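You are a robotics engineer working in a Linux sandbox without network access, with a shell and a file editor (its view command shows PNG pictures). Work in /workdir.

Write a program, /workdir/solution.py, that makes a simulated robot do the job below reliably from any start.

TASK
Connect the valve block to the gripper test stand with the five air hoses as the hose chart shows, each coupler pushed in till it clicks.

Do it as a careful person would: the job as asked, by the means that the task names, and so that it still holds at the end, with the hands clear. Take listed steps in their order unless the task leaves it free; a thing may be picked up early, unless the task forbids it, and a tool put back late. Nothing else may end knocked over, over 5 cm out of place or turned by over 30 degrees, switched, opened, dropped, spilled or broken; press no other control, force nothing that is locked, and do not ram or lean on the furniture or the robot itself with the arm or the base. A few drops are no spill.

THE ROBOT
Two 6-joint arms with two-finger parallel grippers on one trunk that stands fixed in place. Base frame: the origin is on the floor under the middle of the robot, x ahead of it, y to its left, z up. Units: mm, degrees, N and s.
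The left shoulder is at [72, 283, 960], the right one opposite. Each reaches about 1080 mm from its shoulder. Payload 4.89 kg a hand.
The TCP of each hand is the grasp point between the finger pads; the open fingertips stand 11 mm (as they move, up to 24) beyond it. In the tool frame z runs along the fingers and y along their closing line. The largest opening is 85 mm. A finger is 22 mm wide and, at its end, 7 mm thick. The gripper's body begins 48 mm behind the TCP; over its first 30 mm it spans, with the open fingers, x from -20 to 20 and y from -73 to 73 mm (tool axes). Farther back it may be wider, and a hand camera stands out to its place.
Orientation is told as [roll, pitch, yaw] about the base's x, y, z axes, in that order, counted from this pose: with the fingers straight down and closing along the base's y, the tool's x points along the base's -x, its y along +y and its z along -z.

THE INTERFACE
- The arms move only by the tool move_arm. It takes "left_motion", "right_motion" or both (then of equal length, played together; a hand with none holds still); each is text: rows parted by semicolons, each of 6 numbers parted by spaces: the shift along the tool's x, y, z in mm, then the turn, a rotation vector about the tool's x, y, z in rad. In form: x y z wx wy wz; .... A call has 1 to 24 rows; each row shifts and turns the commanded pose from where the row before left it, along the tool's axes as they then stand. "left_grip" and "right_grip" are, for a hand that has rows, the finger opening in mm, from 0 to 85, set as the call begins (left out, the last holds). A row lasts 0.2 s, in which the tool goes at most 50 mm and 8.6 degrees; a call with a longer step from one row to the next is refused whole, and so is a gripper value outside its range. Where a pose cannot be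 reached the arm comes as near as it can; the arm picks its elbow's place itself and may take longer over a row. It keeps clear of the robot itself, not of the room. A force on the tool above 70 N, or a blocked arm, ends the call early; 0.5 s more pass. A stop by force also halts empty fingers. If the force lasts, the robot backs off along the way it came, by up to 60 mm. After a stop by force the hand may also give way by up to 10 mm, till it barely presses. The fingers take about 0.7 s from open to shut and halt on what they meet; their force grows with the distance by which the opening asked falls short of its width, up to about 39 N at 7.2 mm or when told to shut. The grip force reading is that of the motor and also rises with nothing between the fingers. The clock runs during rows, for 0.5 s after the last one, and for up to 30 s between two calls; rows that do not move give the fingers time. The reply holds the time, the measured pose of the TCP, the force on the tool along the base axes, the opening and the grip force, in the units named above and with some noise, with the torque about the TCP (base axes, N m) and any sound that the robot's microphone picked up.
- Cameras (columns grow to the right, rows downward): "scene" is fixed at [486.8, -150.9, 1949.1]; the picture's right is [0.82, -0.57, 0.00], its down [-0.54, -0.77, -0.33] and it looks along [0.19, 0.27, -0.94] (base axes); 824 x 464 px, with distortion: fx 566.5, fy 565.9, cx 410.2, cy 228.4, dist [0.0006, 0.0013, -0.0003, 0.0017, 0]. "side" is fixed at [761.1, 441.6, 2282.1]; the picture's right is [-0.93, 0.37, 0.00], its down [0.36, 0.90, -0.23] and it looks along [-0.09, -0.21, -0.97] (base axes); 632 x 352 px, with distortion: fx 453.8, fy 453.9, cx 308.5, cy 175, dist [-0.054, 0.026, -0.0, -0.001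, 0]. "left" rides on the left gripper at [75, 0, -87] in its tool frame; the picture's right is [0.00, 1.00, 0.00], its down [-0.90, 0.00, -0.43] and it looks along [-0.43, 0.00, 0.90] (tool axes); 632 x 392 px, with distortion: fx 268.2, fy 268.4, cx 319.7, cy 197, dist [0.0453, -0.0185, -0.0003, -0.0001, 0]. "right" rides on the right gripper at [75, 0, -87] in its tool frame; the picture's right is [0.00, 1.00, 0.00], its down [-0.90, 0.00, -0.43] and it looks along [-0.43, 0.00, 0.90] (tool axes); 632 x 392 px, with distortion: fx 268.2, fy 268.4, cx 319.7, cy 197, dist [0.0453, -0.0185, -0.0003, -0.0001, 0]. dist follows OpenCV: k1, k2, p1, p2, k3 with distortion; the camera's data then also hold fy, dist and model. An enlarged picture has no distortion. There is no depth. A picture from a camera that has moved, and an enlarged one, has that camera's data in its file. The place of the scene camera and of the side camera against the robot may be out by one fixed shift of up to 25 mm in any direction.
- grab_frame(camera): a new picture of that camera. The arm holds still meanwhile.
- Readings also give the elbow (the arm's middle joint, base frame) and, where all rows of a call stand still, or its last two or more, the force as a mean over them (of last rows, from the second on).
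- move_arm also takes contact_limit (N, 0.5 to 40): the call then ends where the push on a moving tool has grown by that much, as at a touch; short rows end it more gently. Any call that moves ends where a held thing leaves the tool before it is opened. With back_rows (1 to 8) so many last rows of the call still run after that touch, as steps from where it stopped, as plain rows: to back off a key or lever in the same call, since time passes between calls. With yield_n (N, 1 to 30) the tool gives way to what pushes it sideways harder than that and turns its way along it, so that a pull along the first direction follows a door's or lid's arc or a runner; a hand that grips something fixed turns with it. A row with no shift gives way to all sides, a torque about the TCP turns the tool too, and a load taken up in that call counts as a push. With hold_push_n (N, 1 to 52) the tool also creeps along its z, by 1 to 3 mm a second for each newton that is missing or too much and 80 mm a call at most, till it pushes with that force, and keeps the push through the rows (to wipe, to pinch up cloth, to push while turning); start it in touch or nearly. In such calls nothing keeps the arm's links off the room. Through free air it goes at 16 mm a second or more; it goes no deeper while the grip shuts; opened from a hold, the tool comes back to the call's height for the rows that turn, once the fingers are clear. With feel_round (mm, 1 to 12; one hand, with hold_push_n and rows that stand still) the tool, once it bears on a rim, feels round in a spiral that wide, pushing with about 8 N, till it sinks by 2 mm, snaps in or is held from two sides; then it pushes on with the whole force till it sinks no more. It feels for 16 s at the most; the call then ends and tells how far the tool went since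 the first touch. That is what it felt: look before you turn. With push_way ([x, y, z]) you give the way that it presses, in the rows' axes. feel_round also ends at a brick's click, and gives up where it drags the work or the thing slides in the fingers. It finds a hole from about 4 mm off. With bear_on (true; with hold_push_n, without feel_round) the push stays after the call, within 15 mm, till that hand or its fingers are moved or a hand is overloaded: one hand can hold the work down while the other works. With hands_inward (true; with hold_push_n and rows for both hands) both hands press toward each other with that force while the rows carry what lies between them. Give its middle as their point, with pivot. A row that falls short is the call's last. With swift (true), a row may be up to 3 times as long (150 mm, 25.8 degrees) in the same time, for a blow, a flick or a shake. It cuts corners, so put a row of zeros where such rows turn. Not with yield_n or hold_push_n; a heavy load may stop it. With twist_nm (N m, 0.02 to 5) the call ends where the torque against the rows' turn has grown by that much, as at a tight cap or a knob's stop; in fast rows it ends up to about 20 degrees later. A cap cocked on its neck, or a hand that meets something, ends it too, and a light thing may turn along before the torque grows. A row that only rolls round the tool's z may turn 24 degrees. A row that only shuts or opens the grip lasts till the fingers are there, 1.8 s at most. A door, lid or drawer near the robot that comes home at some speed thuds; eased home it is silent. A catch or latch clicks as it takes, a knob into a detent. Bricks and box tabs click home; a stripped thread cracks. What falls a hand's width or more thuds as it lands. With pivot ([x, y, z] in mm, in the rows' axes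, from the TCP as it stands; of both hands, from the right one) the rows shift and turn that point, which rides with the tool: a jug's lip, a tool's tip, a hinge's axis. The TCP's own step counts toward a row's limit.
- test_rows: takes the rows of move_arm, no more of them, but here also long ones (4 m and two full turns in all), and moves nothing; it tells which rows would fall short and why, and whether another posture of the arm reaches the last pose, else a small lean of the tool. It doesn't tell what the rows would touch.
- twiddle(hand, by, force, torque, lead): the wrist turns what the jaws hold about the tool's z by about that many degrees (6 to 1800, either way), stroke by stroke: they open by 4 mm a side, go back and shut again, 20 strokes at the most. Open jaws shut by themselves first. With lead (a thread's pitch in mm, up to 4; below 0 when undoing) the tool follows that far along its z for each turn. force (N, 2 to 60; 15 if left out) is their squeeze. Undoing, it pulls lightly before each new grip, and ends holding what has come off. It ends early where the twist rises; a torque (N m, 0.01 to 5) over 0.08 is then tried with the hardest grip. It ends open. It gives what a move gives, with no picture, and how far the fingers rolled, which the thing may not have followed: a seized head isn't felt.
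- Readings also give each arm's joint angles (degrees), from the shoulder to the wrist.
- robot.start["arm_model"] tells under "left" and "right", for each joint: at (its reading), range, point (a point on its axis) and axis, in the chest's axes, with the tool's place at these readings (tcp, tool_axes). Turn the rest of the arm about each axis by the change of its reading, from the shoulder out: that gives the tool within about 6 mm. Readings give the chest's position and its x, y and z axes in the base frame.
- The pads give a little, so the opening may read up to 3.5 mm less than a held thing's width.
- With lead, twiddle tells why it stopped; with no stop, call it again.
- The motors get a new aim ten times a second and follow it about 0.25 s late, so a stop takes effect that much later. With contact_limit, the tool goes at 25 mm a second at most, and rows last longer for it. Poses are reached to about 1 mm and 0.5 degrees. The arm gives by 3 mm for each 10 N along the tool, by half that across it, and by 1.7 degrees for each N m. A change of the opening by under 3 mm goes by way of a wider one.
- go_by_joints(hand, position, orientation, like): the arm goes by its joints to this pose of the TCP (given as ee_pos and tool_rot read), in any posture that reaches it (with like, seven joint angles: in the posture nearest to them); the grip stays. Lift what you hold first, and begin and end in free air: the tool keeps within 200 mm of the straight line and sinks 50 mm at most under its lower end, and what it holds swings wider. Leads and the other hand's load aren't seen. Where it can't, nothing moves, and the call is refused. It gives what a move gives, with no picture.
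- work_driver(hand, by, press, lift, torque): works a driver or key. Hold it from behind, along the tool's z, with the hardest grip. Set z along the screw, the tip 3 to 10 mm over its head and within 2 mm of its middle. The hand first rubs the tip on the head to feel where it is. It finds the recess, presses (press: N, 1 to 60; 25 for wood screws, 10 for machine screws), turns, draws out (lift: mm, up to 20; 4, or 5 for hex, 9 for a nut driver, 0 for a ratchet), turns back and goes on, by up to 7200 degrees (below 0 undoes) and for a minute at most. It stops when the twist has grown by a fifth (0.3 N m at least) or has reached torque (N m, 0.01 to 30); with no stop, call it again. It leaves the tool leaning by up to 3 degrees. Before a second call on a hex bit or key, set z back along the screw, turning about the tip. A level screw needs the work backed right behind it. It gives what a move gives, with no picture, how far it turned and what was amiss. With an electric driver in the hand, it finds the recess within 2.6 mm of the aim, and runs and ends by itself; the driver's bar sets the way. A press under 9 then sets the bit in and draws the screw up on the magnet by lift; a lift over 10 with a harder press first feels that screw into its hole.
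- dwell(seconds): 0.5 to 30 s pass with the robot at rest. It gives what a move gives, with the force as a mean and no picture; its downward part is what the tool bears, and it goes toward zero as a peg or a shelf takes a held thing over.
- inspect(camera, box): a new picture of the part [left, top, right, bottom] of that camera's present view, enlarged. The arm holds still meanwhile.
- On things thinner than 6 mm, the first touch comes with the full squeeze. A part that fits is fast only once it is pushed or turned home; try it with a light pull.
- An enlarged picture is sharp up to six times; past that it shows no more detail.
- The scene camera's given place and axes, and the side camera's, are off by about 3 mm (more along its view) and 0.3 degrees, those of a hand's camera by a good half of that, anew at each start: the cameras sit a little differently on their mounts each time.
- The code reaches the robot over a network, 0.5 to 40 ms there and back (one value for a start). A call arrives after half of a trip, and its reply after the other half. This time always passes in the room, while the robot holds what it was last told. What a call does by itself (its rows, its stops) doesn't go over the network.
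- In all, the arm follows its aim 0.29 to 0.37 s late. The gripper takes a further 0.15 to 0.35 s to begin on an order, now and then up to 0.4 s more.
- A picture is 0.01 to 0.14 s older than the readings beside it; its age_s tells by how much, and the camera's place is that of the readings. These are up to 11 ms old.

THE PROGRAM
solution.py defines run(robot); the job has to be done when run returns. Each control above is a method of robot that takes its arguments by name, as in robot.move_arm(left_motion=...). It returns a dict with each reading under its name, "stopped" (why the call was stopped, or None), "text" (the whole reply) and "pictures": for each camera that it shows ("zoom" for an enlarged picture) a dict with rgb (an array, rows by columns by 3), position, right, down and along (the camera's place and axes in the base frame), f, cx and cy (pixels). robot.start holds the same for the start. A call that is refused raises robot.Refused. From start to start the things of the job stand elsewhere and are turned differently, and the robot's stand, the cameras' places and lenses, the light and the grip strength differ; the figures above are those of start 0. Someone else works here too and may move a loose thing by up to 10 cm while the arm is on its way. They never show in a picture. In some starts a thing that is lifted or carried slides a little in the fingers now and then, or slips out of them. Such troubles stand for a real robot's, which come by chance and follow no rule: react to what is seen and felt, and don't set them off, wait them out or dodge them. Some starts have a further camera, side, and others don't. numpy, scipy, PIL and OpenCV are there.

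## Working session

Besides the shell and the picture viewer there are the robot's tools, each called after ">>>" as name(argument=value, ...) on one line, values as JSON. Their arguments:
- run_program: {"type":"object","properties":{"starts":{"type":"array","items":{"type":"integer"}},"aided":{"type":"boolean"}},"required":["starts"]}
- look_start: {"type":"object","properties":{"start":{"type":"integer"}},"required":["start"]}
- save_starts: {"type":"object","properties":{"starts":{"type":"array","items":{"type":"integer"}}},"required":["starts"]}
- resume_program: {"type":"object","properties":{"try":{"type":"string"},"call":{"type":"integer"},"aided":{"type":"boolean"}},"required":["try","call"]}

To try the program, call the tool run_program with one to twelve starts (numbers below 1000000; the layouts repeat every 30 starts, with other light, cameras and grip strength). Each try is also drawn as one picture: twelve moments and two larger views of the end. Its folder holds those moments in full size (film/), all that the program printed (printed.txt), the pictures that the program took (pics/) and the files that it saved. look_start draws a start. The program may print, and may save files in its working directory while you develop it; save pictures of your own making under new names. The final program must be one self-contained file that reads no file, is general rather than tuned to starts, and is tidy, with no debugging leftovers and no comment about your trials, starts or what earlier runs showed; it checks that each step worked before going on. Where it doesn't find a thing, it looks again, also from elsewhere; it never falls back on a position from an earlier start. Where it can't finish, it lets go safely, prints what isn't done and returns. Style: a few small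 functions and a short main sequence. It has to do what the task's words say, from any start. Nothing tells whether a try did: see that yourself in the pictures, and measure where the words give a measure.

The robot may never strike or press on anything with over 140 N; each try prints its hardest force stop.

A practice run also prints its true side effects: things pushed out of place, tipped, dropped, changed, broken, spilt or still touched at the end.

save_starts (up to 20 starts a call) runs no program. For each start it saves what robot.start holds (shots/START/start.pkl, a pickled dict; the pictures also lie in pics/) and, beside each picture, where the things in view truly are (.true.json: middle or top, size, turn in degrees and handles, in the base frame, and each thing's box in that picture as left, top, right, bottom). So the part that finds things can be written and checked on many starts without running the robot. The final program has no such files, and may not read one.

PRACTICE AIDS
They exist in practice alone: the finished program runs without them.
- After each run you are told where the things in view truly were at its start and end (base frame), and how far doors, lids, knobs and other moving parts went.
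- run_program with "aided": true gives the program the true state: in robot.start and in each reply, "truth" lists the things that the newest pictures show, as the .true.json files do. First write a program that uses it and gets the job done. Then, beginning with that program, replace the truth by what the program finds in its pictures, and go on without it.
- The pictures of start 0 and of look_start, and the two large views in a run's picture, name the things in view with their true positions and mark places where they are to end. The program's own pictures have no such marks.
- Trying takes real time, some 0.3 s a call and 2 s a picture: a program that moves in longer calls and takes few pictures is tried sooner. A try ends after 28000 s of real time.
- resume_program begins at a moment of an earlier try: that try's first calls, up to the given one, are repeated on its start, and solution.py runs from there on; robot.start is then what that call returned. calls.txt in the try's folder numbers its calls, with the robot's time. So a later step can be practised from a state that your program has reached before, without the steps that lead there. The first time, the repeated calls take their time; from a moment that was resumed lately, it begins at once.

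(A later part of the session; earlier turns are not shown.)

View /workdir/v/x.png

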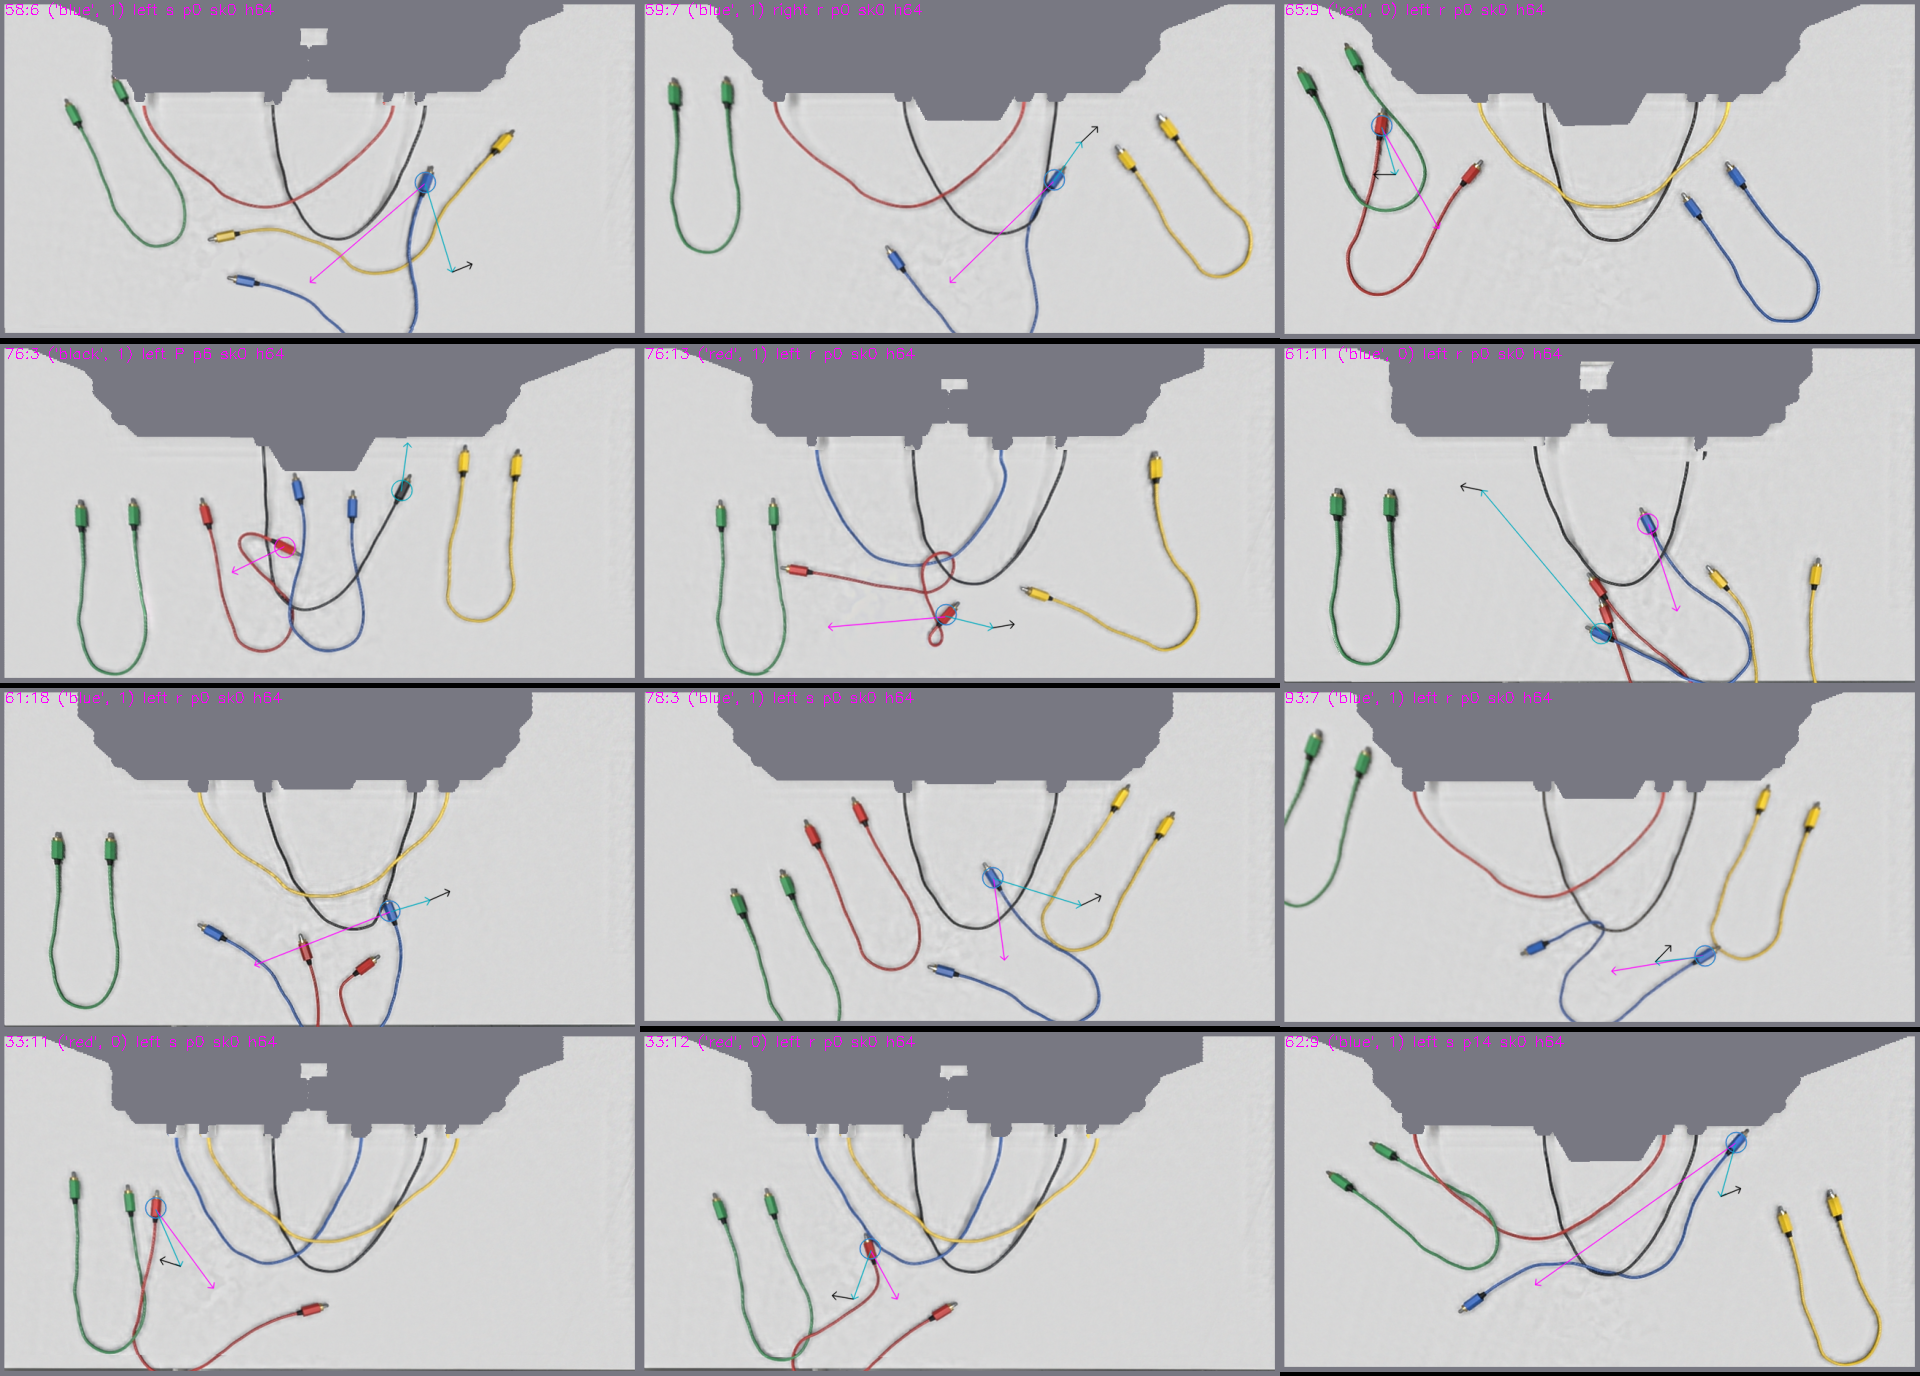

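>>> run_program(starts=[420,421,422,423,424,425,426,427,428,429,430,431])

```text
start 420: the program ran to its end; ended at 858 s after 384 calls; force stops 0; side effects: none; picture: runs/031_start420/film.png
truly, at the start (base frame, mm): green air hose middle [739.0, 338.0, 863.0]; green coupler middle [830.0, 435.0, 866.0], turned -59.0 degrees; green coupler middle [867.0, 373.0, 866.0], turned -59.0 degrees; red air hose middle [678.0, 173.0, 863.0]; red coupler middle [794.0, 240.0, 866.0], turned -74.0 degrees; red coupler middle [810.0, 171.0, 866.0], turned -83.0 degrees; black air hose middle [667.0, 88.0, 864.0]; black coupler middle [799.0, 99.0, 866.0], turned -99.0 degrees; black coupler middle [786.0, 28.0, 866.0], turned -103.0 degrees; blue air hose middle [549.0, -38.0, 862.0]; blue coupler middle [672.0, 13.0, 866.0], turned -83.0 degrees; blue coupler middle [681.0, -59.0, 866.0], turned -83.0 degrees; yellow air hose middle [761.0, -315.0, 863.0]; yellow coupler middle [865.0, -232.0, 866.0], turned -67.0 degrees; yellow coupler middle [893.0, -298.0, 866.0], turned -67.0 degrees
truly, at the end (base frame, mm): green air hose middle [730.0, 16.0, 891.0]; green coupler middle [832.0, 170.0, 910.0], turned -90.0 degrees; green coupler middle [832.0, -140.0, 910.0], turned -90.0 degrees; red air hose middle [731.0, 134.0, 885.0]; red coupler middle [832.0, 290.0, 909.0], turned -90.0 degrees; red coupler middle [832.0, -20.0, 910.0], turned -90.0 degrees; black air hose middle [714.0, 47.0, 882.0]; black coupler middle [832.0, 130.0, 910.0], turned -90.0 degrees; black coupler middle [832.0, -60.0, 910.0], turned -90.0 degrees; blue air hose middle [716.0, 134.0, 884.0]; blue coupler middle [832.0, 250.0, 910.0], turned -90.0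 degrees; blue coupler middle [832.0, 20.0, 910.0], turned -90.0 degrees; yellow air hose middle [730.0, 53.0, 891.0]; yellow coupler middle [832.0, 210.0, 910.0], turned -90.0 degrees; yellow coupler middle [832.0, -100.0, 910.0], turned -90.0 degrees
All five hoses are connected as the chart shows.

start 421: the program ran to its end; ended at 805 s after 359 calls; force stops 0; side effects: none; picture: runs/031_start421/film.png
truly, at the start (base frame, mm): green air hose middle [660.0, 475.0, 863.0]; green coupler middle [791.0, 498.0, 866.0], turned -96.0 degrees; green coupler middle [783.0, 426.0, 866.0], turned -96.0 degrees; red air hose middle [626.0, 230.0, 863.0]; red coupler middle [749.0, 282.0, 866.0], turned -83.0 degrees; red coupler middle [758.0, 210.0, 866.0], turned -83.0 degrees; black air hose middle [665.0, 110.0, 863.0]; black coupler middle [793.0, 144.0, 866.0], turned -91.0 degrees; black coupler middle [793.0, 72.0, 866.0], turned -91.0 degrees; blue air hose middle [620.0, -62.0, 863.0]; blue coupler middle [731.0, 12.0, 866.0], turned -72.0 degrees; blue coupler middle [753.0, -57.0, 866.0], turned -72.0 degrees; yellow air hose middle [658.0, -233.0, 863.0]; yellow coupler middle [745.0, -132.0, 866.0], turned -57.0 degrees; yellow coupler middle [785.0, -193.0, 866.0], turned -57.0 degrees
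truly, at the end (base frame, mm): green air hose middle [730.0, 66.0, 890.0]; green coupler middle [832.0, 220.0, 910.0], turned -90.0 degrees; green coupler middle [832.0, -90.0, 909.0], turned -90.0 degrees; red air hose middle [732.0, 186.0, 886.0]; red coupler middle [832.0, 340.0, 910.0], turned -90.0 degrees; red coupler middle [832.0, 30.0, 910.0], turned -91.0 degrees; black air hose middle [713.0, 90.0, 881.0]; black coupler middle [832.0, 180.0, 910.0], turned -90.0 degrees; black coupler middle [832.0, -10.0, 910.0], turned -90.0 degrees; blue air hose middle [716.0, 185.0, 884.0]; blue coupler middle [832.0, 300.0, 910.0], turned -90.0 degrees; blue coupler middle [832.0, 70.0, 910.0], turned -90.0 degrees; yellow air hose middle [730.0, 103.0, 890.0]; yellow coupler middle [832.0, 260.0, 910.0], turned -90.0 degrees; yellow coupler middle [832.0, -50.0, 910.0], turned -91.0 degrees
All five hoses are connected as the chart shows.

start 422: the program ran to its end; ended at 688 s after 314 calls; force stops 0; side effects: none; picture: runs/031_start422/film.png
truly, at the start (base frame, mm): green air hose middle [568.0, 445.0, 863.0]; green coupler middle [701.0, 455.0, 866.0], turned -102.0 degrees; green coupler middle [686.0, 384.0, 866.0], turned -102.0 degrees; red air hose middle [567.0, 256.0, 863.0]; red coupler middle [695.0, 287.0, 866.0], turned -89.0 degrees; red coupler middle [695.0, 221.0, 866.0], turned -93.0 degrees; black air hose middle [586.0, 153.0, 863.0]; black coupler middle [717.0, 177.0, 866.0], turned -88.0 degrees; black coupler middle [709.0, 108.0, 866.0], turned -97.0 degrees; blue air hose middle [539.0, -6.0, 863.0]; blue coupler middle [671.0, 8.0, 866.0], turned -100.0 degrees; blue coupler middle [658.0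, -63.0, 866.0], turned -100.0 degrees; yellow air hose middle [498.0, -210.0, 862.0]; yellow coupler middle [612.0, -141.0, 866.0], turned -74.0 degrees; yellow coupler middle [632.0, -210.0, 866.0], turned -74.0 degrees; beige lamp supply middle [690.0, -430.0, 1015.0], turned -90.0 degrees
truly, at the end (base frame, mm): green air hose middle [680.0, 67.0, 892.0]; green coupler middle [782.0, 220.0, 910.0], turned -90.0 degrees; green coupler middle [782.0, -90.0, 910.0], turned -91.0 degrees; red air hose middle [681.0, 185.0, 888.0]; red coupler middle [782.0, 340.0, 910.0], turned -90.0 degrees; red coupler middle [782.0, 30.0, 910.0], turned -91.0 degrees; black air hose middle [663.0, 89.0, 882.0]; black coupler middle [782.0, 180.0, 910.0], turned -90.0 degrees; black coupler middle [782.0, -10.0, 910.0], turned -90.0 degrees; blue air hose middle [666.0, 186.0, 885.0]; blue coupler middle [782.0, 300.0, 910.0], turned -90.0 degrees; blue coupler middle [782.0, 70.0, 910.0], turned -90.0 degrees; yellow air hose middle [680.0, 102.0, 891.0]; yellow coupler middle [782.0, 260.0, 910.0], turned -90.0 degrees; yellow coupler middle [782.0, -50.0, 910.0], turned -90.0 degrees
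All five hoses are connected as the chart shows.

start 423: the program ran to its end; ended at 666 s after 314 calls; force stops 0; side effects: none; picture: runs/031_start423/film.png
truly, at the start (base frame, mm): green air hose middle [572.0, 310.0, 863.0]; green coupler middle [668.0, 402.0, 866.0], turned -62.0 degrees; green coupler middle [702.0, 339.0, 866.0], turned -62.0 degrees; red air hose middle [658.0, 183.0, 863.0]; red coupler middle [763.0, 265.0, 866.0], turned -67.0 degrees; red coupler middle [790.0, 199.0, 866.0], turned -67.0 degrees; black air hose middle [628.0, 73.0, 863.0]; black coupler middle [755.0, 111.0, 866.0], turned -89.0 degrees; black coupler middle [757.0, 39.0, 866.0], turned -89.0 degrees; blue air hose middle [619.0, -129.0, 863.0]; blue coupler middle [735.0, -64.0, 866.0], turned -77.0 degrees; blue coupler middle [751.0, -134.0, 866.0], turned -77.0 degrees; yellow air hose middle [556.0, -289.0, 863.0]; yellow coupler middle [650.0, -195.0, 866.0], turned -60.0 degrees; yellow coupler middle [686.0, -257.0, 866.0], turned -60.0 degrees
truly, at the end (base frame, mm): green air hose middle [730.0, 16.0, 891.0]; green coupler middle [832.0, 170.0, 910.0], turned -90.0 degrees; green coupler middle [832.0, -140.0, 910.0], turned -90.0 degrees; red air hose middle [732.0, 134.0, 887.0]; red coupler middle [832.0, 290.0, 910.0], turned -90.0 degrees; red coupler middle [832.0, -20.0, 910.0], turned -90.0 degrees; black air hose middle [714.0, 47.0, 881.0]; black coupler middle [832.0, 130.0, 910.0], turned -90.0 degrees; black coupler middle [832.0, -60.0, 910.0], turned -90.0 degrees; blue air hose middle [716.0, 134.0, 885.0]; blue coupler middle [832.0, 250.0, 910.0], turned -90.0 degrees; blue coupler middle [832.0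, 20.0, 910.0], turned -90.0 degrees; yellow air hose middle [730.0, 53.0, 891.0]; yellow coupler middle [832.0, 210.0, 910.0], turned -90.0 degrees; yellow coupler middle [832.0, -100.0, 910.0], turned -90.0 degrees
All five hoses are connected as the chart shows.

start 424: the program ran to its end; ended at 711 s after 319 calls; force stops 0; side effects: none; picture: runs/031_start424/film.png
truly, at the start (base frame, mm): green air hose middle [630.0, 370.0, 863.0]; green coupler middle [742.0, 442.0, 866.0], turned -73.0 degrees; green coupler middle [764.0, 373.0, 866.0], turned -73.0 degrees; red air hose middle [658.0, 221.0, 863.0]; red coupler middle [790.0, 233.0, 866.0], turned -100.0 degrees; red coupler middle [778.0, 162.0, 866.0], turned -100.0 degrees; black air hose middle [680.0, 74.0, 863.0]; black coupler middle [813.0, 67.0, 866.0], turned -109.0 degrees; black coupler middle [790.0, -1.0, 866.0], turned -109.0 degrees; blue air hose middle [670.0, -98.0, 863.0]; blue coupler middle [798.0, -62.0, 866.0], turned -90.0 degrees; blue coupler middle [798.0, -134.0, 866.0], turned -90.0 degrees; yellow air hose middle [547.0, -262.0, 862.0]; yellow coupler middle [669.0, -210.0, 866.0], turned -82.0 degrees; yellow coupler middle [679.0, -281.0, 866.0], turned -82.0 degrees
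truly, at the end (base frame, mm): green air hose middle [730.0, 16.0, 891.0]; green coupler middle [832.0, 170.0, 910.0], turned -90.0 degrees; green coupler middle [832.0, -140.0, 910.0], turned -90.0 degrees; red air hose middle [732.0, 135.0, 887.0]; red coupler middle [832.0, 290.0, 910.0], turned -90.0 degrees; red coupler middle [832.0, -20.0, 910.0], turned -90.0 degrees; black air hose middle [713.0, 42.0, 882.0]; black coupler middle [832.0, 130.0, 910.0], turned -90.0 degrees; black coupler middle [832.0, -60.0, 910.0], turned -90.0 degrees; blue air hose middle [716.0, 134.0, 884.0]; blue coupler middle [832.0, 250.0, 910.0], turned -90.0 degrees; blue coupler middle [832.0, 20.0, 910.0], turned -90.0 degrees; yellow air hose middle [730.0, 54.0, 891.0]; yellow coupler middle [832.0, 210.0, 910.0], turned -90.0 degrees; yellow coupler middle [832.0, -100.0, 910.0], turned -91.0 degrees
All five hoses are connected as the chart shows.

start 425: the program ran to its end; ended at 698 s after 319 calls; force stops 0; side effects: none; picture: runs/031_start425/film.png
truly, at the start (base frame, mm): green air hose middle [707.0, 370.0, 863.0]; green coupler middle [819.0, 441.0, 866.0], turned -73.0 degrees; green coupler middle [840.0, 372.0, 866.0], turned -73.0 degrees; red air hose middle [658.0, 201.0, 863.0]; red coupler middle [790.0, 219.0, 866.0], turned -97.0 degrees; red coupler middle [780.0, 148.0, 866.0], turned -97.0 degrees; black air hose middle [650.0, 16.0, 863.0]; black coupler middle [762.0, 88.0, 866.0], turned -73.0 degrees; black coupler middle [783.0, 20.0, 866.0], turned -73.0 degrees; blue air hose middle [621.0, -103.0, 863.0]; blue coupler middle [754.0, -72.0, 866.0], turned -92.0 degrees; blue coupler middle [744.0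, -145.0, 866.0], turned -89.0 degrees; yellow air hose middle [545.0, -191.0, 862.0]; yellow coupler middle [677.0, -160.0, 866.0], turned -91.0 degrees; yellow coupler middle [669.0, -224.0, 866.0], turned -90.0 degrees
truly, at the end (base frame, mm): green air hose middle [730.0, 16.0, 891.0]; green coupler middle [832.0, 170.0, 910.0], turned -90.0 degrees; green coupler middle [832.0, -140.0, 910.0], turned -90.0 degrees; red air hose middle [732.0, 135.0, 887.0]; red coupler middle [832.0, 290.0, 910.0], turned -90.0 degrees; red coupler middle [832.0, -20.0, 910.0], turned -90.0 degrees; black air hose middle [712.0, 36.0, 881.0]; black coupler middle [832.0, 130.0, 910.0], turned -90.0 degrees; black coupler middle [831.0, -60.0, 909.0], turned -90.0 degrees; blue air hose middle [716.0, 134.0, 885.0]; blue coupler middle [832.0, 250.0, 910.0], turned -89.0 degrees; blue coupler middle [832.0, 20.0, 910.0], turned -90.0 degrees; yellow air hose middle [730.0, 53.0, 890.0]; yellow coupler middle [832.0, 210.0, 910.0], turned -90.0 degrees; yellow coupler middle [832.0, -100.0, 910.0], turned -90.0 degrees
All five hoses are connected as the chart shows.

start 426: the program ran to its end; ended at 775 s after 355 calls; force stops 0; side effects: none; picture: runs/031_start426/film.png
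truly, at the start (base frame, mm): green air hose middle [547.0, 497.0, 863.0]; green coupler middle [672.0, 452.0, 866.0], turned -125.0 degrees; green coupler middle [631.0, 393.0, 866.0], turned -125.0 degrees; red air hose middle [573.0, 263.0, 863.0]; red coupler middle [697.0, 309.0, 866.0], turned -89.0 degrees; red coupler middle [704.0, 237.0, 866.0], turned -85.0 degrees; black air hose middle [477.0, 266.0, 862.0]; black coupler middle [604.0, 257.0, 866.0], turned -112.0 degrees; black coupler middle [590.0, 191.0, 866.0], turned -105.0 degrees; blue air hose middle [551.0, 51.0, 863.0]; blue coupler middle [683.0, 35.0, 866.0], turned -113.0 degrees; blue coupler middle [655.0, -31.0, 866.0], turned -113.0 degrees; yellow air hose middle [675.0, -218.0, 863.0]; yellow coupler middle [795.0, -161.0, 866.0], turned -80.0 degrees; yellow coupler middle [807.0, -232.0, 866.0], turned -80.0 degrees
truly, at the end (base frame, mm): green air hose middle [680.0, 66.0, 890.0]; green coupler middle [782.0, 220.0, 910.0], turned -90.0 degrees; green coupler middle [782.0, -90.0, 910.0], turned -90.0 degrees; red air hose middle [682.0, 184.0, 887.0]; red coupler middle [782.0, 340.0, 910.0], turned -90.0 degrees; red coupler middle [782.0, 30.0, 910.0], turned -90.0 degrees; black air hose middle [664.0, 95.0, 882.0]; black coupler middle [782.0, 180.0, 910.0], turned -90.0 degrees; black coupler middle [782.0, -10.0, 910.0], turned -90.0 degrees; blue air hose middle [667.0, 182.0, 885.0]; blue coupler middle [782.0, 300.0, 910.0], turned -90.0 degrees; blue coupler middle [782.0, 70.0, 910.0], turned -90.0 degrees; yellow air hose middle [680.0, 103.0, 891.0]; yellow coupler middle [782.0, 260.0, 910.0], turned -90.0 degrees; yellow coupler middle [782.0, -50.0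, 910.0], turned -90.0 degrees; beige lamp supply middle [690.0, -430.0, 1015.0], turned -90.0 degrees
All five hoses are connected as the chart shows.

start 427: the program ran to its end; ended at 630 s after 297 calls; force stops 0; side effects: none; picture: runs/031_start427/film.png
truly, at the start (base frame, mm): green air hose middle [574.0, 414.0, 863.0]; green coupler middle [687.0, 485.0, 866.0], turned -73.0 degrees; green coupler middle [708.0, 416.0, 866.0], turned -73.0 degrees; red air hose middle [630.0, 188.0, 864.0]; red coupler middle [749.0, 247.0, 866.0], turned -83.0 degrees; red coupler middle [763.0, 178.0, 866.0], turned -79.0 degrees; black air hose middle [670.0, 179.0, 863.0]; black coupler middle [804.0, 212.0, 866.0], turned -93.0 degrees; black coupler middle [790.0, 139.0, 866.0], turned -84.0 degrees; blue air hose middle [515.0, 68.0, 860.0]; blue coupler middle [646.0, 86.0, 866.0], turned -98.0 degrees; blue coupler middle [636.0, 15.0, 866.0], turned -98.0 degrees; yellow air hose middle [552.0, -122.0, 863.0]; yellow coupler middle [660.0, -45.0, 866.0], turned -70.0 degrees; yellow coupler middle [685.0, -112.0, 866.0], turned -70.0 degrees
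truly, at the end (base frame, mm): green air hose middle [731.0, 122.0, 891.0]; green coupler middle [832.0, 270.0, 910.0], turned -90.0 degrees; green coupler middle [832.0, -40.0, 910.0], turned -90.0 degrees; red air hose middle [737.0, 217.0, 889.0]; red coupler middle [832.0, 390.0, 910.0], turned -89.0 degrees; red coupler middle [832.0, 80.0, 910.0], turned -90.0 degrees; black air hose middle [717.0, 155.0, 882.0]; black coupler middle [832.0, 230.0, 910.0], turned -90.0 degrees; black coupler middle [832.0, 40.0, 910.0], turned -90.0 degrees; blue air hose middle [716.0, 234.0, 886.0]; blue coupler middle [832.0, 350.0, 910.0], turned -90.0 degrees; blue coupler middle [832.0, 120.0, 910.0], turned -90.0 degrees; yellow air hose middle [731.0, 148.0, 892.0]; yellow coupler middle [832.0, 310.0, 910.0], turned -90.0 degrees; yellow coupler middle [832.0, 0.0, 910.0], turned -90.0 degrees
All five hoses are connected as the chart shows.

start 428: the program ran to its end; ended at 792 s after 375 calls; force stops 0; side effects: none; picture: runs/031_start428/film.png
truly, at the start (base frame, mm): green air hose middle [711.0, 308.0, 863.0]; green coupler middle [809.0, 398.0, 866.0], turned -63.0 degrees; green coupler middle [841.0, 333.0, 866.0], turned -63.0 degrees; red air hose middle [672.0, 314.0, 865.0]; red coupler middle [800.0, 281.0, 866.0], turned -117.0 degrees; red coupler middle [764.0, 217.0, 866.0], turned -122.0 degrees; black air hose middle [670.0, 67.0, 863.0]; black coupler middle [799.0, 101.0, 866.0], turned -91.0 degrees; black coupler middle [798.0, 29.0, 866.0], turned -91.0 degrees; blue air hose middle [563.0, -108.0, 863.0]; blue coupler middle [665.0, -24.0, 866.0], turned -66.0 degrees; blue coupler middle [696.0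, -89.0, 866.0], turned -66.0 degrees; yellow air hose middle [698.0, -117.0, 863.0]; yellow coupler middle [825.0, -157.0, 866.0], turned -122.0 degrees; yellow coupler middle [786.0, -218.0, 866.0], turned -122.0 degrees
truly, at the end (base frame, mm): green air hose middle [730.0, 16.0, 891.0]; green coupler middle [832.0, 170.0, 910.0], turned -90.0 degrees; green coupler middle [832.0, -140.0, 910.0], turned -90.0 degrees; red air hose middle [732.0, 134.0, 886.0]; red coupler middle [832.0, 290.0, 910.0], turned -90.0 degrees; red coupler middle [832.0, -20.0, 910.0], turned -90.0 degrees; black air hose middle [714.0, 42.0, 881.0]; black coupler middle [832.0, 130.0, 910.0], turned -90.0 degrees; black coupler middle [832.0, -60.0, 910.0], turned -90.0 degrees; blue air hose middle [716.0, 134.0, 885.0]; blue coupler middle [831.0, 250.0, 911.0], turned -90.0 degrees; blue coupler middle [832.0, 20.0, 910.0], turned -90.0 degrees; yellow air hose middle [730.0, 54.0, 889.0]; yellow coupler middle [832.0, 210.0, 910.0], turned -90.0 degrees; yellow coupler middle [832.0, -100.0, 910.0], turned -90.0 degrees
All five hoses are connected as the chart shows.

start 429: the program ran to its end; ended at 734 s after 349 calls; force stops 0; side effects: none; picture: runs/031_start429/film.png
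truly, at the start (base frame, mm): green air hose middle [709.0, 412.0, 863.0]; green coupler middle [836.0, 452.0, 866.0], turned -88.0 degrees; green coupler middle [838.0, 380.0, 866.0], turned -88.0 degrees; red air hose middle [623.0, 225.0, 863.0]; red coupler middle [742.0, 284.0, 866.0], turned -79.0 degrees; red coupler middle [756.0, 213.0, 866.0], turned -79.0 degrees; black air hose middle [675.0, 18.0, 863.0]; black coupler middle [800.0, 68.0, 866.0], turned -90.0 degrees; black coupler middle [800.0, -4.0, 866.0], turned -90.0 degrees; blue air hose middle [527.0, 0.0, 862.0]; blue coupler middle [640.0, 72.0, 866.0], turned -73.0 degrees; blue coupler middle [660.0, 3.0, 866.0], turned -73.0 degrees; yellow air hose middle [666.0, -273.0, 863.0]; yellow coupler middle [747.0, -168.0, 866.0], turned -53.0 degrees; yellow coupler middle [790.0, -225.0, 866.0], turned -53.0 degrees
truly, at the end (base frame, mm): green air hose middle [730.0, 16.0, 891.0]; green coupler middle [832.0, 170.0, 910.0], turned -90.0 degrees; green coupler middle [832.0, -140.0, 910.0], turned -90.0 degrees; red air hose middle [731.0, 134.0, 887.0]; red coupler middle [832.0, 290.0, 910.0], turned -89.0 degrees; red coupler middle [832.0, -20.0, 910.0], turned -90.0 degrees; black air hose middle [717.0, 60.0, 884.0]; black coupler middle [829.0, 130.0, 910.0], turned -89.0 degrees; black coupler middle [832.0, -60.0, 910.0], turned -90.0 degrees; blue air hose middle [721.0, 112.0, 887.0]; blue coupler middle [832.0, 250.0, 910.0], turned -89.0 degrees; blue coupler middle [832.0, 20.0, 910.0], turned -90.0 degrees; yellow air hose middle [730.0, 55.0, 890.0]; yellow coupler middle [832.0, 210.0, 910.0], turned -90.0 degrees; yellow coupler middle [832.0, -100.0, 910.0],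 turned -90.0 degrees
All five hoses are connected as the chart shows.

start 430: the program ran to its end; ended at 671 s after 312 calls; force stops 0; side effects: none; picture: runs/031_start430/film.png
truly, at the start (base frame, mm): green air hose middle [710.0, 429.0, 863.0]; green coupler middle [843.0, 419.0, 866.0], turned -110.0 degrees; green coupler middle [818.0, 351.0, 866.0], turned -110.0 degrees; red air hose middle [592.0, 211.0, 864.0]; red coupler middle [699.0, 291.0, 866.0], turned -69.0 degrees; red coupler middle [725.0, 224.0, 866.0], turned -69.0 degrees; black air hose middle [601.0, 132.0, 863.0]; black coupler middle [729.0, 93.0, 866.0], turned -123.0 degrees; black coupler middle [689.0, 33.0, 866.0], turned -123.0 degrees; blue air hose middle [556.0, -131.0, 863.0]; blue coupler middle [655.0, -42.0, 866.0], turned -64.0 degrees; blue coupler middle [687.0, -107.0, 866.0], turned -64.0 degrees; yellow air hose middle [642.0, -138.0, 867.0]; yellow coupler middle [771.0, -170.0, 866.0], turned -121.0 degrees; yellow coupler middle [734.0, -231.0, 866.0], turned -121.0 degrees
truly, at the end (base frame, mm): green air hose middle [680.0, 16.0, 891.0]; green coupler middle [782.0, 170.0, 910.0], turned -90.0 degrees; green coupler middle [782.0, -140.0, 910.0], turned -90.0 degrees; red air hose middle [681.0, 135.0, 886.0]; red coupler middle [782.0, 290.0, 910.0], turned -89.0 degrees; red coupler middle [782.0, -20.0, 909.0], turned -90.0 degrees; black air hose middle [663.0, 35.0, 881.0]; black coupler middle [782.0, 130.0, 910.0], turned -90.0 degrees; black coupler middle [782.0, -60.0, 910.0], turned -90.0 degrees; blue air hose middle [666.0, 133.0, 885.0]; blue coupler middle [782.0, 250.0, 910.0], turned -90.0 degrees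; blue coupler middle [782.0, 20.0, 910.0], turned -90.0 degrees; yellow air hose middle [679.0, 54.0, 890.0]; yellow coupler middle [782.0, 210.0, 910.0], turned -90.0 degrees; yellow coupler middle [781.0, -100.0, 910.0], turned -90.0 degrees; beige lamp supply middle [690.0, -480.0, 1015.0], turned -90.0 degrees
All five hoses are connected as the chart shows.

start 431: the program ran to its end; ended at 676 s after 325 calls; force stops 0; side effects: none; picture: runs/031_start431/film.png
truly, at the start (base frame, mm): green air hose middle [617.0, 485.0, 863.0]; green coupler middle [746.0, 519.0, 866.0], turned -91.0 degrees; green coupler middle [745.0, 447.0, 866.0], turned -91.0 degrees; red air hose middle [664.0, 281.0, 863.0]; red coupler middle [777.0, 352.0, 866.0], turned -73.0 degrees; red coupler middle [797.0, 283.0, 866.0], turned -73.0 degrees; black air hose middle [626.0, 133.0, 863.0]; black coupler middle [747.0, 187.0, 866.0], turned -81.0 degrees; black coupler middle [758.0, 116.0, 866.0], turned -81.0 degrees; blue air hose middle [676.0, -29.0, 863.0]; blue coupler middle [765.0, 70.0, 866.0], turned -58.0 degrees; blue coupler middle [804.0, 9.0, 866.0], turned -58.0 degrees; yellow air hose middle [524.0, -83.0, 861.0]; yellow coupler middle [657.0, -65.0, 866.0], turned -98.0 degrees; yellow coupler middle [645.0, -136.0, 866.0], turned -98.0 degrees; beige lamp supply middle [740.0, -380.0, 1015.0], turned -90.0 degrees
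truly, at the end (base frame, mm): green air hose middle [730.0, 116.0, 892.0]; green coupler middle [832.0, 270.0, 910.0], turned -90.0 degrees; green coupler middle [832.0, -40.0, 910.0], turned -90.0 degrees; red air hose middle [732.0, 236.0, 886.0]; red coupler middle [832.0, 390.0, 910.0], turned -90.0 degrees; red coupler middle [832.0, 80.0, 910.0], turned -90.0 degrees; black air hose middle [721.0, 165.0, 883.0]; black coupler middle [832.0, 230.0, 910.0], turned -90.0 degrees; black coupler middle [832.0, 40.0, 910.0], turned -90.0 degrees; blue air hose middle [718.0, 218.0, 884.0]; blue coupler middle [832.0, 349.0, 910.0], turned -87.0 degrees; blue coupler middle [832.0, 120.0, 910.0], turned -91.0 degrees; yellow air hose middle [730.0, 154.0, 890.0]; yellow coupler middle [832.0, 310.0, 910.0], turned -90.0 degrees; yellow coupler middle [832.0, 0.0, 910.0], turned -90.0 degrees
All five hoses are connected as the chart shows.
```

```bash
cd /workdir; python dev/sm.py 031; grep -v "^  \[" runs/031_start429/log.txt | grep -v "signs\|^ \[\|closer\|down" | cut -c1-180 | sed -n 2,100p; grep -n "heard\|stopped" runs/031_start429/log.txt | grep -v "contact_limit': 3}" | cut -c1-260
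```

```text
031_start420  B0s1s' K0P1P R1s0P1P B1P0P Y0h!0h0s1h'1P0P G1h!1h1s0P1P | {'it does not lie as expected': 2} | seated 10 0.81 OK
031_start421  B0s K0P1P R0P1P B0r0P1P Y0s'!0h0s1h1P0r0P G1s0P1P | {'it does not lie as expected': 1} | seated 10 0.78 OK
031_start422  B0s K0P1P R0P1P B1P0h'0P Y0s1P0P G1s0P1P | {} | seated 10 0.72 OK
031_start423  B0s K0P1P R0P1P B0r1P0P Y0s1P0P G1s0P1P | {} | seated 10 0.74 OK
031_start424  B0s K0P1P R0P1P B1P'0P Y0s1P0P G1s0P1P | {} | seated 10 0.76 OK
031_start425  R1s B0s K0P1Po R0P1P B1P0P Y0s1P0P G1s0P1P | {} | seated 10 0.81 OK
031_start426  K1P0P B0s0r R0P1P B0h1P0P Y0s1h1P0P G1s0P1P | {} | seated 10 0.78 OK
031_start427  R0P1P B0s K0P1P B1P0P Y0s1P0P G1s0P1P | {} | seated 10 0.81 OK
031_start428  B0r K0P1P R0P1P B1r Y0s1s1P'0P B0P1P G1h1s0P1P | {} | seated 10 0.79 OK
031_start429  K0P1P R0P1P B0r(slip)!(pop)0P1P K1P Y0s'1h1P'0P G1s0P1P | {'it slipped out of the fingers': 1} | seated 15 0.38 OK
031_start430  B0s K0P1P R0P1Po Y0s1P0P B1P0P G1h1s0P1P | {} | seated 10 0.78 OK
031_start431  B0s K0P B1s K1P R0P1P B1P0P Y0r!0h1P0P G1s0P1P | {'the fingers met something': 1} | seated 10 0.75 OK
ENDS red0:739,283,12 red1:752,213,11 yellow0:744,-167,39 yellow1:785,-225,40 green0:832,450,3 green1:834,378,1 blue0:634,66,182 blue1:657,3,17 black0:781,68,2 black1:795,-4,-1
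MOVE 0 ('black', 0) left [779.4  67.9 866.3] 2 behind 2.0 6 0 0 raised 0 to None black red blue yellow green 
   droop 0.0 7.5 0.002
   before [-4.5  0.5  0.6]
   pushed [10.4  0.1 -0.2] {'snap'}
ENDS red0:738,282,12 red1:752,212,11 yellow0:743,-168,38 yellow1:785,-225,41 green0:831,450,2 green1:834,378,2 blue0:635,71,17 blue1:656,2,18 black1:795,-4,-5
MOVE 1 ('black', 1) left [793.2  -4.3 866.3] -5 behind 2.0 6 0 0 raised 0 to None black red blue yellow green 
   droop 0.0 -17.75 0.002
   before [-3.6 -0.6 -0.5]
   pushed [10.3 -0.2 -0.1] {'snap'}
ENDS red0:738,283,12 red1:752,212,11 yellow0:743,-167,40 yellow1:784,-225,40 green0:832,450,3 green1:834,378,2 blue0:648,55,11 blue1:657,3,17
MOVE 2 ('red', 0) left [736.4 282.3 866.3] 12 behind 2.0 6 0 0 raised 0 to None red blue yellow green 
   droop 0.0 -8.75 0.063
   before [-4.1  0.1 -0.3]
   pushed [10.3  0.3 -0.2] {'snap'}
ENDS red1:762,205,-2 yellow0:743,-168,39 yellow1:785,-226,39 green0:831,450,3 green1:834,378,2 blue0:648,54,10 blue1:657,2,16
MOVE 3 ('red', 1) left [760.3 205.  866.3] -2 behind 2.0 6 0 0 raised 0 to None red blue yellow green 
   droop 0.0 -8.75 0.063
   before [-4.2  0.4 -0.1]
   pushed [9.9 0.  0. ] {'snap'}
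ENDS yellow0:742,-168,39 yellow1:786,-225,39 green0:831,450,3 green1:833,378,2 blue0:648,54,11 blue1:656,2,17
MOVE 4 ('blue', 0) left [646.4  53.7 866.3] 11 behind 2.0 0 0 0 raised 3.6 to (array([694.5, 295.1, 866.3]), 66, 64.0) blue yellow green 
TROUBLE it slipped out of the fingers
ENDS yellow0:743,-168,39 yellow1:786,-225,39 green0:832,450,3 green1:833,378,2 blue0:650,49,10 blue1:657,2,16
MOVE 5 ('blue', 0) left [648.4  48.7 866.3] 10 behind 2.0 6 0 0 raised 0 to None blue yellow green 
   droop 0.0 -9.5 0.06
   before [-3.6  1.2  0. ]
   pushed [10.8  0.3 -0.4] {'snap', 'pop'}
   seated ('blue', 0) 0.86 [0. 0. 0.] -3
   seated ('black', 0) 0.93 [-2. -1.  0.] -3
   seated ('red', 0) 0.91 [0. 0. 0.] -3
   seated ('black', 1) 0.38 [1. 2. 0.] -6
   seated ('red', 1) 0.87 [ 1. -0.  0.] -6
ENDS yellow0:743,-168,39 yellow1:785,-226,39 green0:831,449,2 green1:834,378,3 blue1:671,3,-59 black1:766,70,-17
MOVE 6 ('blue', 1) left [670.3   4.9 866.3] -59 behind 2.0 6 0 0 raised 0 to None blue black yellow green 
   droop 0.0 -11.0 0.062
   before [-4.5 -0.1 -0.4]
   pushed [11.9  0.1 -0. ] {'snap'}
ENDS yellow0:743,-167,40 yellow1:784,-225,41 green0:831,449,1 green1:833,378,2 black1:766,69,-18
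MOVE 7 ('black', 1) left [764.4  69.5 866.3] -18 behind 2.0 6 0 0 raised 0 to None black yellow green 
   droop 0.0 9.0 0.003
   before [-3.4 -0.2  0.1]
   pushed [11.1  0.1 -0.1] {'snap'}
ENDS yellow0:743,-168,38 yellow1:785,-225,40 green0:832,450,2 green1:834,378,2
MOVE 8 ('yellow', 0) right [ 741.5 -169.7  866.3] 38 behind 2.0 10 0 -180 raised 0 to (array([619.7, -50. , 866.3]), 72, 64.0) yellow green 
ENDS yellow0:619,-51,72 yellow1:787,-223,21 green0:831,449,2 green1:834,378,2
MOVE 9 ('yellow', 1) left [ 749.3 -236.5  866.3] 18 behind 40.0 30 0 -25 raised 0 to (array([ 732.8, -142.9,  866.3]), -22, 8) yellow green 
ENDS yellow0:619,-48,66 yellow1:770,-141,11 green0:831,449,2 green1:834,378,3
MOVE 10 ('yellow', 1) right [ 768.4 -141.3  866.3] 11 behind 2.0 6 0 0 raised 0 to None yellow green 
   droop 0.0 -9.75 0.069
   before [-3.8 -0.  -0.3]
   pushed [11.  -0.1 -0.2] {'snap'}
ENDS yellow0:617,-32,79 green0:832,450,3 green1:834,378,2
MOVE 11 ('yellow', 0) left [617.  -34.  866.3] 79 behind 2.0 6 0 0 raised 0 to None yellow green 
   droop 0.0 -10.25 0.071
   before [-4.2  0.4  0.1]
   pushed [11.2  0.1 -0.1] {'snap'}
ENDS green0:831,450,3 green1:833,378,2
MOVE 12 ('green', 1) left [831.4 377.9 866.3] 2 behind 2.0 10 0 0 raised 0 to (array([591. , 118.8, 866.3]), -110, 64.0) green 
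ENDS green0:830,444,31 green1:591,115,-110
MOVE 13 ('green', 0) left [828.4 443.  866.3] 31 behind 2.0 14 5 0 raised 0 to None green 
   droop 2.0 -7.75 0.047
   before [-3.6  0.2  0.1]
   pushed [10.3 -0.2 -0.1] {'snap'}
ENDS green1:592,103,-86
MOVE 14 ('green', 1) left [591.5 105.  866.3] -86 behind 2.0 6 0 0 raised 0 to None green 
   droop 0.0 -11.0 0.048
   before [-4.5  0.5  0.4]
   pushed [11.7  0.  -0.5] {'snap'}
   seated ('green', 0) 0.78 [0. 0. 0.] -4
   seated ('blue', 0) 0.88 [1. 0. 0.] -4
   seated ('yellow', 0) 0.9 [1. 0. 0.] -4
   seated ('black', 0) 0.94 [-2. -0.  0.] -4
   seated ('red', 0) 0.93 [1. 0. 0.] -4
   seated ('blue', 1) 0.88 [0. 0. 0.] -5
   seated ('yellow', 1) 0.85 [ 1. -0.  0.] -5
   seated ('black', 1) 0.81 [0. 0. 0.] -5
   seated ('red', 1) 0.85 [0. 0. 0.] -5
   seated ('green', 1) 0.88 [0. 1. 0.] -5
DONE 10
82:  [51] t=88 l rows=19 {'contact_limit': 14} [823.7, 130.0, 929.3] [0.2, -5.4, -0.2] f [-1.5, 0.4, -0.8] w 14.1 43.9 head pan, tilt: [4.3, 42.3] heard: snap stopped in row 18 (left hand): the force on the tool changed by as much as was asked; the commanded p
110:  [72] t=128 l rows=19 {'contact_limit': 14} [823.3, -60.4, 929.3] [0.4, -5.7, 0.1] f [-2.3, 4.1, -0.2] w 14.2 43.8 head pan, tilt: [4.3, 42.3] heard: snap stopped in row 17 (left hand): the force on the tool changed by as much as was asked; the commanded 
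136:  [91] t=166 l rows=19 {'contact_limit': 14} [825.1, 290.1, 929.7] [0.1, -5.4, 0.0] f [-1.9, 0.1, -0.6] w 14.0 44.4 head pan, tilt: [4.3, 42.3] heard: snap stopped in row 18 (left hand): the force on the tool changed by as much as was asked; the commanded 
166:  [114] t=213 l rows=19 {'contact_limit': 14} [823.6, -20.0, 929.2] [0.1, -5.9, -0.1] f [-0.9, 0.1, -0.6] w 13.9 43.9 head pan, tilt: [4.3, 42.3] heard: snap stopped in row 17 (left hand): the force on the tool changed by as much as was asked; the commande
184:  [127] t=238 l rows=20 {'contact_limit': 6} [638.3, 52.4, 896.8] [-0.2, -0.1, 9.9] f [0.6, -0.7, -0.5] w 8.0 0.1 head pan, tilt: [4.3, 42.3] stopped in row 5 (left hand): the held thing left the tool; the commanded pose is now the measured one
185:  [128] t=239 l rows=5 {'contact_limit': 4} [638.8, 52.7, 896.1] [-0.2, -0.1, 9.9] f [0.6, 0.5, 1.4] w 8.0 0.1 head pan, tilt: [4.3, 42.3] stopped in row 4 (left hand): the force on the tool changed by as much as was asked; the commanded pose now li
190:  [132] t=248 l rows=8 {'left_grip': 4} [657.4, 60.3, 1229.4] [-0.1, 5.0, 0.0] f [-0.71, 0.24, 1.19] w 4.1 0.1 head pan, tilt: [4.3, 42.3] heard: pop
215:  [151] t=288 l rows=19 {'contact_limit': 14} [823.5, 249.9, 929.4] [0.2, -5.1, 0.3] f [-1.8, -0.1, -0.7] w 14.0 43.3 head pan, tilt: [4.3, 42.3] heard: snap stopped in row 18 (left hand): the force on the tool changed by as much as was asked; the commande
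253:  [177] t=342 l rows=19 {'contact_limit': 14} [824.4, 20.0, 929.6] [0.0, -5.5, 0.1] f [-0.8, 0.2, -0.3] w 13.9 43.9 head pan, tilt: [4.3, 42.3] heard: snap stopped in row 18 (left hand): the force on the tool changed by as much as was asked; the commanded 
281:  [198] t=383 l rows=19 {'contact_limit': 14} [823.8, -60.1, 929.4] [0.3, -5.4, 0.1] f [-0.6, 0.3, -0.6] w 14.0 43.9 head pan, tilt: [4.3, 42.3] heard: snap stopped in row 18 (left hand): the force on the tool changed by as much as was asked; the commanded
353:  [255] t=512 r rows=19 {'contact_limit': 14} [825.9, -100.2, 929.4] [-0.1, -5.4, 0.3] f [-1.5, 0.4, -0.2] w 14.0 43.7 head pan, tilt: [4.3, 42.3] heard: snap stopped in row 18 (right hand): the force on the tool changed by as much as was asked; the comman
381:  [276] t=564 l rows=19 {'contact_limit': 14} [825.0, 210.2, 929.2] [-0.6, -5.6, 0.1] f [-11.94, -3.82, 1.21] w 14.0 43.9 head pan, tilt: [4.3, 42.3] heard: snap
404:  [294] t=611 l rows=4 {'contact_limit': 4} [591.2, 122.6, 889.3] [0.1, -9.7, -109.8] f [-0.3, 0.5, 1.5] w 12.8 43.9 head pan, tilt: [4.3, 42.3] stopped in row 4 (left hand): the force on the tool changed by as much as was asked; the commanded pose now li
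431:  [315] t=660 l rows=19 {'contact_limit': 14} [820.9, 169.8, 930.7] [-0.1, -15.9, -0.2] f [-1.3, -0.2, 1.6] w 13.9 43.9 head pan, tilt: [4.3, 42.3] heard: snap stopped in row 17 (left hand): the force on the tool changed by as much as was asked; the comman
462:  [339] t=712 l rows=19 {'contact_limit': 14} [826.5, -135.5, 928.7] [-13.7, -5.3, 1.4] f [-13.15, 5.58, -0.75] w 13.9 43.8 head pan, tilt: [4.3, 42.3] heard: snap stopped in row 19 (left hand): the force on the tool changed by as much as was asked; the co
```

```bash
cd /workdir && cat /tmp/fit.txt; ls -la v/fit.png; ls runs/031_start429/film; cat runs/031_start429/printed.txt | tail -5
```

```text
1005 28 [array([0.7, 0.8, 0.8, 0.9]), array([0.7, 0.8, 0.9, 0.9])]
-rw-r--r-- 1 agent agent 511591 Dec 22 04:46 v/fit.png
00_0s.png
01_21s.png
02_62s.png
03_88s.png
04_118s.png
05_175s.png
06_229s.png
07_320s.png
08_398s.png
09_496s.png
10_686s.png
11_734s.png
All five hoses are connected as the chart shows.
```

```bash
cd /workdir && sed -n 172,196p runs/031_start429/log.txt | cut -c1-230; grep -n "picture" runs/031_start429/log.txt | tail -4; grep -n "picture" runs/031_start429/log.txt | sed -n 32,46p
```

```text
  [119] picture 32 left [0, 0, 330, 290]
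  [120] picture 33 left [302, 0, 632, 290]
ENDS yellow0:742,-168,39 yellow1:786,-225,39 green0:831,450,3 green1:833,378,2 blue0:648,54,11 blue1:656,2,17
MOVE 4 ('blue', 0) left [646.4  53.7 866.3] 11 behind 2.0 0 0 0 raised 3.6 to (array([694.5, 295.1, 866.3]), 66, 64.0) blue yellow green 
  [121] t=229 l rows=7 {'left_grip': 20.0} [646.7, 56.3, 1006.7] [-0.1, -0.1, 10.9] f [0.29, -0.12, -0.69] w 19.6 0.0 head pan, tilt: [4.3, 42.3]
  [122] picture 34 left None
   closer [647.4  53.7 866.3] 10 was [646.4  53.7 866.3] 11 room 8.0 was 9.0 gap 17.8
  [123] t=231 l rows=7  [652.0, 51.9, 907.7] [-0.1, -0.1, 9.9] f [-0.6, -0.9, -0.3] w 19.6 0.1 head pan, tilt: [4.3, 42.3]
  [124] t=232 l rows=2  [647.6, 53.5, 903.3] [-0.1, -0.1, 9.9] f [-0.5, -0.9, 0.0] w 19.6 0.1 head pan, tilt: [4.3, 42.3]
  [125] t=235 l rows=14 {'contact_limit': 3} [646.8, 53.1, 887.9] [-0.1, -0.1, 9.9] f [-0.2, -0.4, 2.4] w 19.6 0.5 head pan, tilt: [4.3, 42.3] stopped in row 12 (left hand): the force on the tool changed by as much as was asked; t
   down [-0.6 -0.6  0.  -0.1  0.1 -0.1]
  [126] t=236 l rows=1 {'left_grip': 9.5} [646.9, 52.8, 890.1] [-0.2, -0.1, 9.9] f [-0.15, -0.03, 3.84] w 12.4 14.9 head pan, tilt: [4.3, 42.3]
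  [127] t=238 l rows=20 {'contact_limit': 6} [638.3, 52.4, 896.8] [-0.2, -0.1, 9.9] f [0.6, -0.7, -0.5] w 8.0 0.1 head pan, tilt: [4.3, 42.3] stopped in row 5 (left hand): the held thing left the tool; the commanded pose is now th
  [128] t=239 l rows=5 {'contact_limit': 4} [638.8, 52.7, 896.1] [-0.2, -0.1, 9.9] f [0.6, 0.5, 1.4] w 8.0 0.1 head pan, tilt: [4.3, 42.3] stopped in row 4 (left hand): the force on the tool changed by as much as was asked; the co
TROUBLE it slipped out of the fingers
  [129] t=240 l rows=1 {'left_grip': np.float64(34.0)} [638.8, 52.7, 896.1] [-0.2, -0.1, 9.9] f [0.18, 0.05, -0.04] w 34.2 0.1 head pan, tilt: [4.3, 42.3]
  [130] t=243 l rows=12 {'contact_limit': 4} [638.3, 51.5, 953.4] [-0.2, -0.2, 9.9] f [0.1, 0.2, 0.1] w 34.2 0.1 head pan, tilt: [4.3, 42.3]
  [131] t=246 l rows=11 {'contact_limit': 4} [638.6, 53.2, 1002.1] [-0.1, -0.3, 10.0] f [1.7, -0.4, -1.7] w 34.2 0.0 head pan, tilt: [4.3, 42.3]
  [132] t=248 l rows=8 {'left_grip': 4} [657.4, 60.3, 1229.4] [-0.1, 5.0, 0.0] f [-0.71, 0.24, 1.19] w 4.1 0.1 head pan, tilt: [4.3, 42.3] heard: pop
  [133] picture 35 left [0, 0, 330, 290]
  [134] picture 36 left [302, 0, 632, 290]
ENDS yellow0:743,-168,39 yellow1:786,-225,39 green0:832,450,3 green1:833,378,2 blue0:650,49,10 blue1:657,2,16
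MOVE 5 ('blue', 0) left [648.4  48.7 866.3] 10 behind 2.0 6 0 0 raised 0 to None blue yellow green 
  [135] t=254 l rows=7 {'left_grip': 20.0} [647.0, 50.3, 1003.7] [0.0, -6.0, 10.2] f [0.22, -0.02, -0.26] w 20.1 0.2 head pan, tilt: [4.3, 42.3]
  [136] picture 37 left None
442:  [323] picture 72 left None
454:  [333] picture 73 left [255, 195, 385, 300]
468:  [344] picture 74 left [140, 90, 500, 313]
476:  [347] picture 75 right [140, 90, 500, 313]
172:  [119] picture 32 left [0, 0, 330, 290]
173:  [120] picture 33 left [302, 0, 632, 290]
177:  [122] picture 34 left None
191:  [133] picture 35 left [0, 0, 330, 290]
192:  [134] picture 36 left [302, 0, 632, 290]
196:  [136] picture 37 left None
207:  [145] picture 38 left [255, 195, 385, 300]
221:  [156] picture 39 left [140, 90, 500, 313]
227:  [159] picture 40 right [140, 90, 500, 313]
232:  [162] picture 41 left [0, 0, 330, 290]
233:  [163] picture 42 left [302, 0, 632, 290]
237:  [165] picture 43 left None
246:  [172] picture 44 left [255, 195, 385, 300]
259:  [182] picture 45 left [0, 0, 330, 290]
260:  [183] picture 46 left [302, 0, 632, 290]
```

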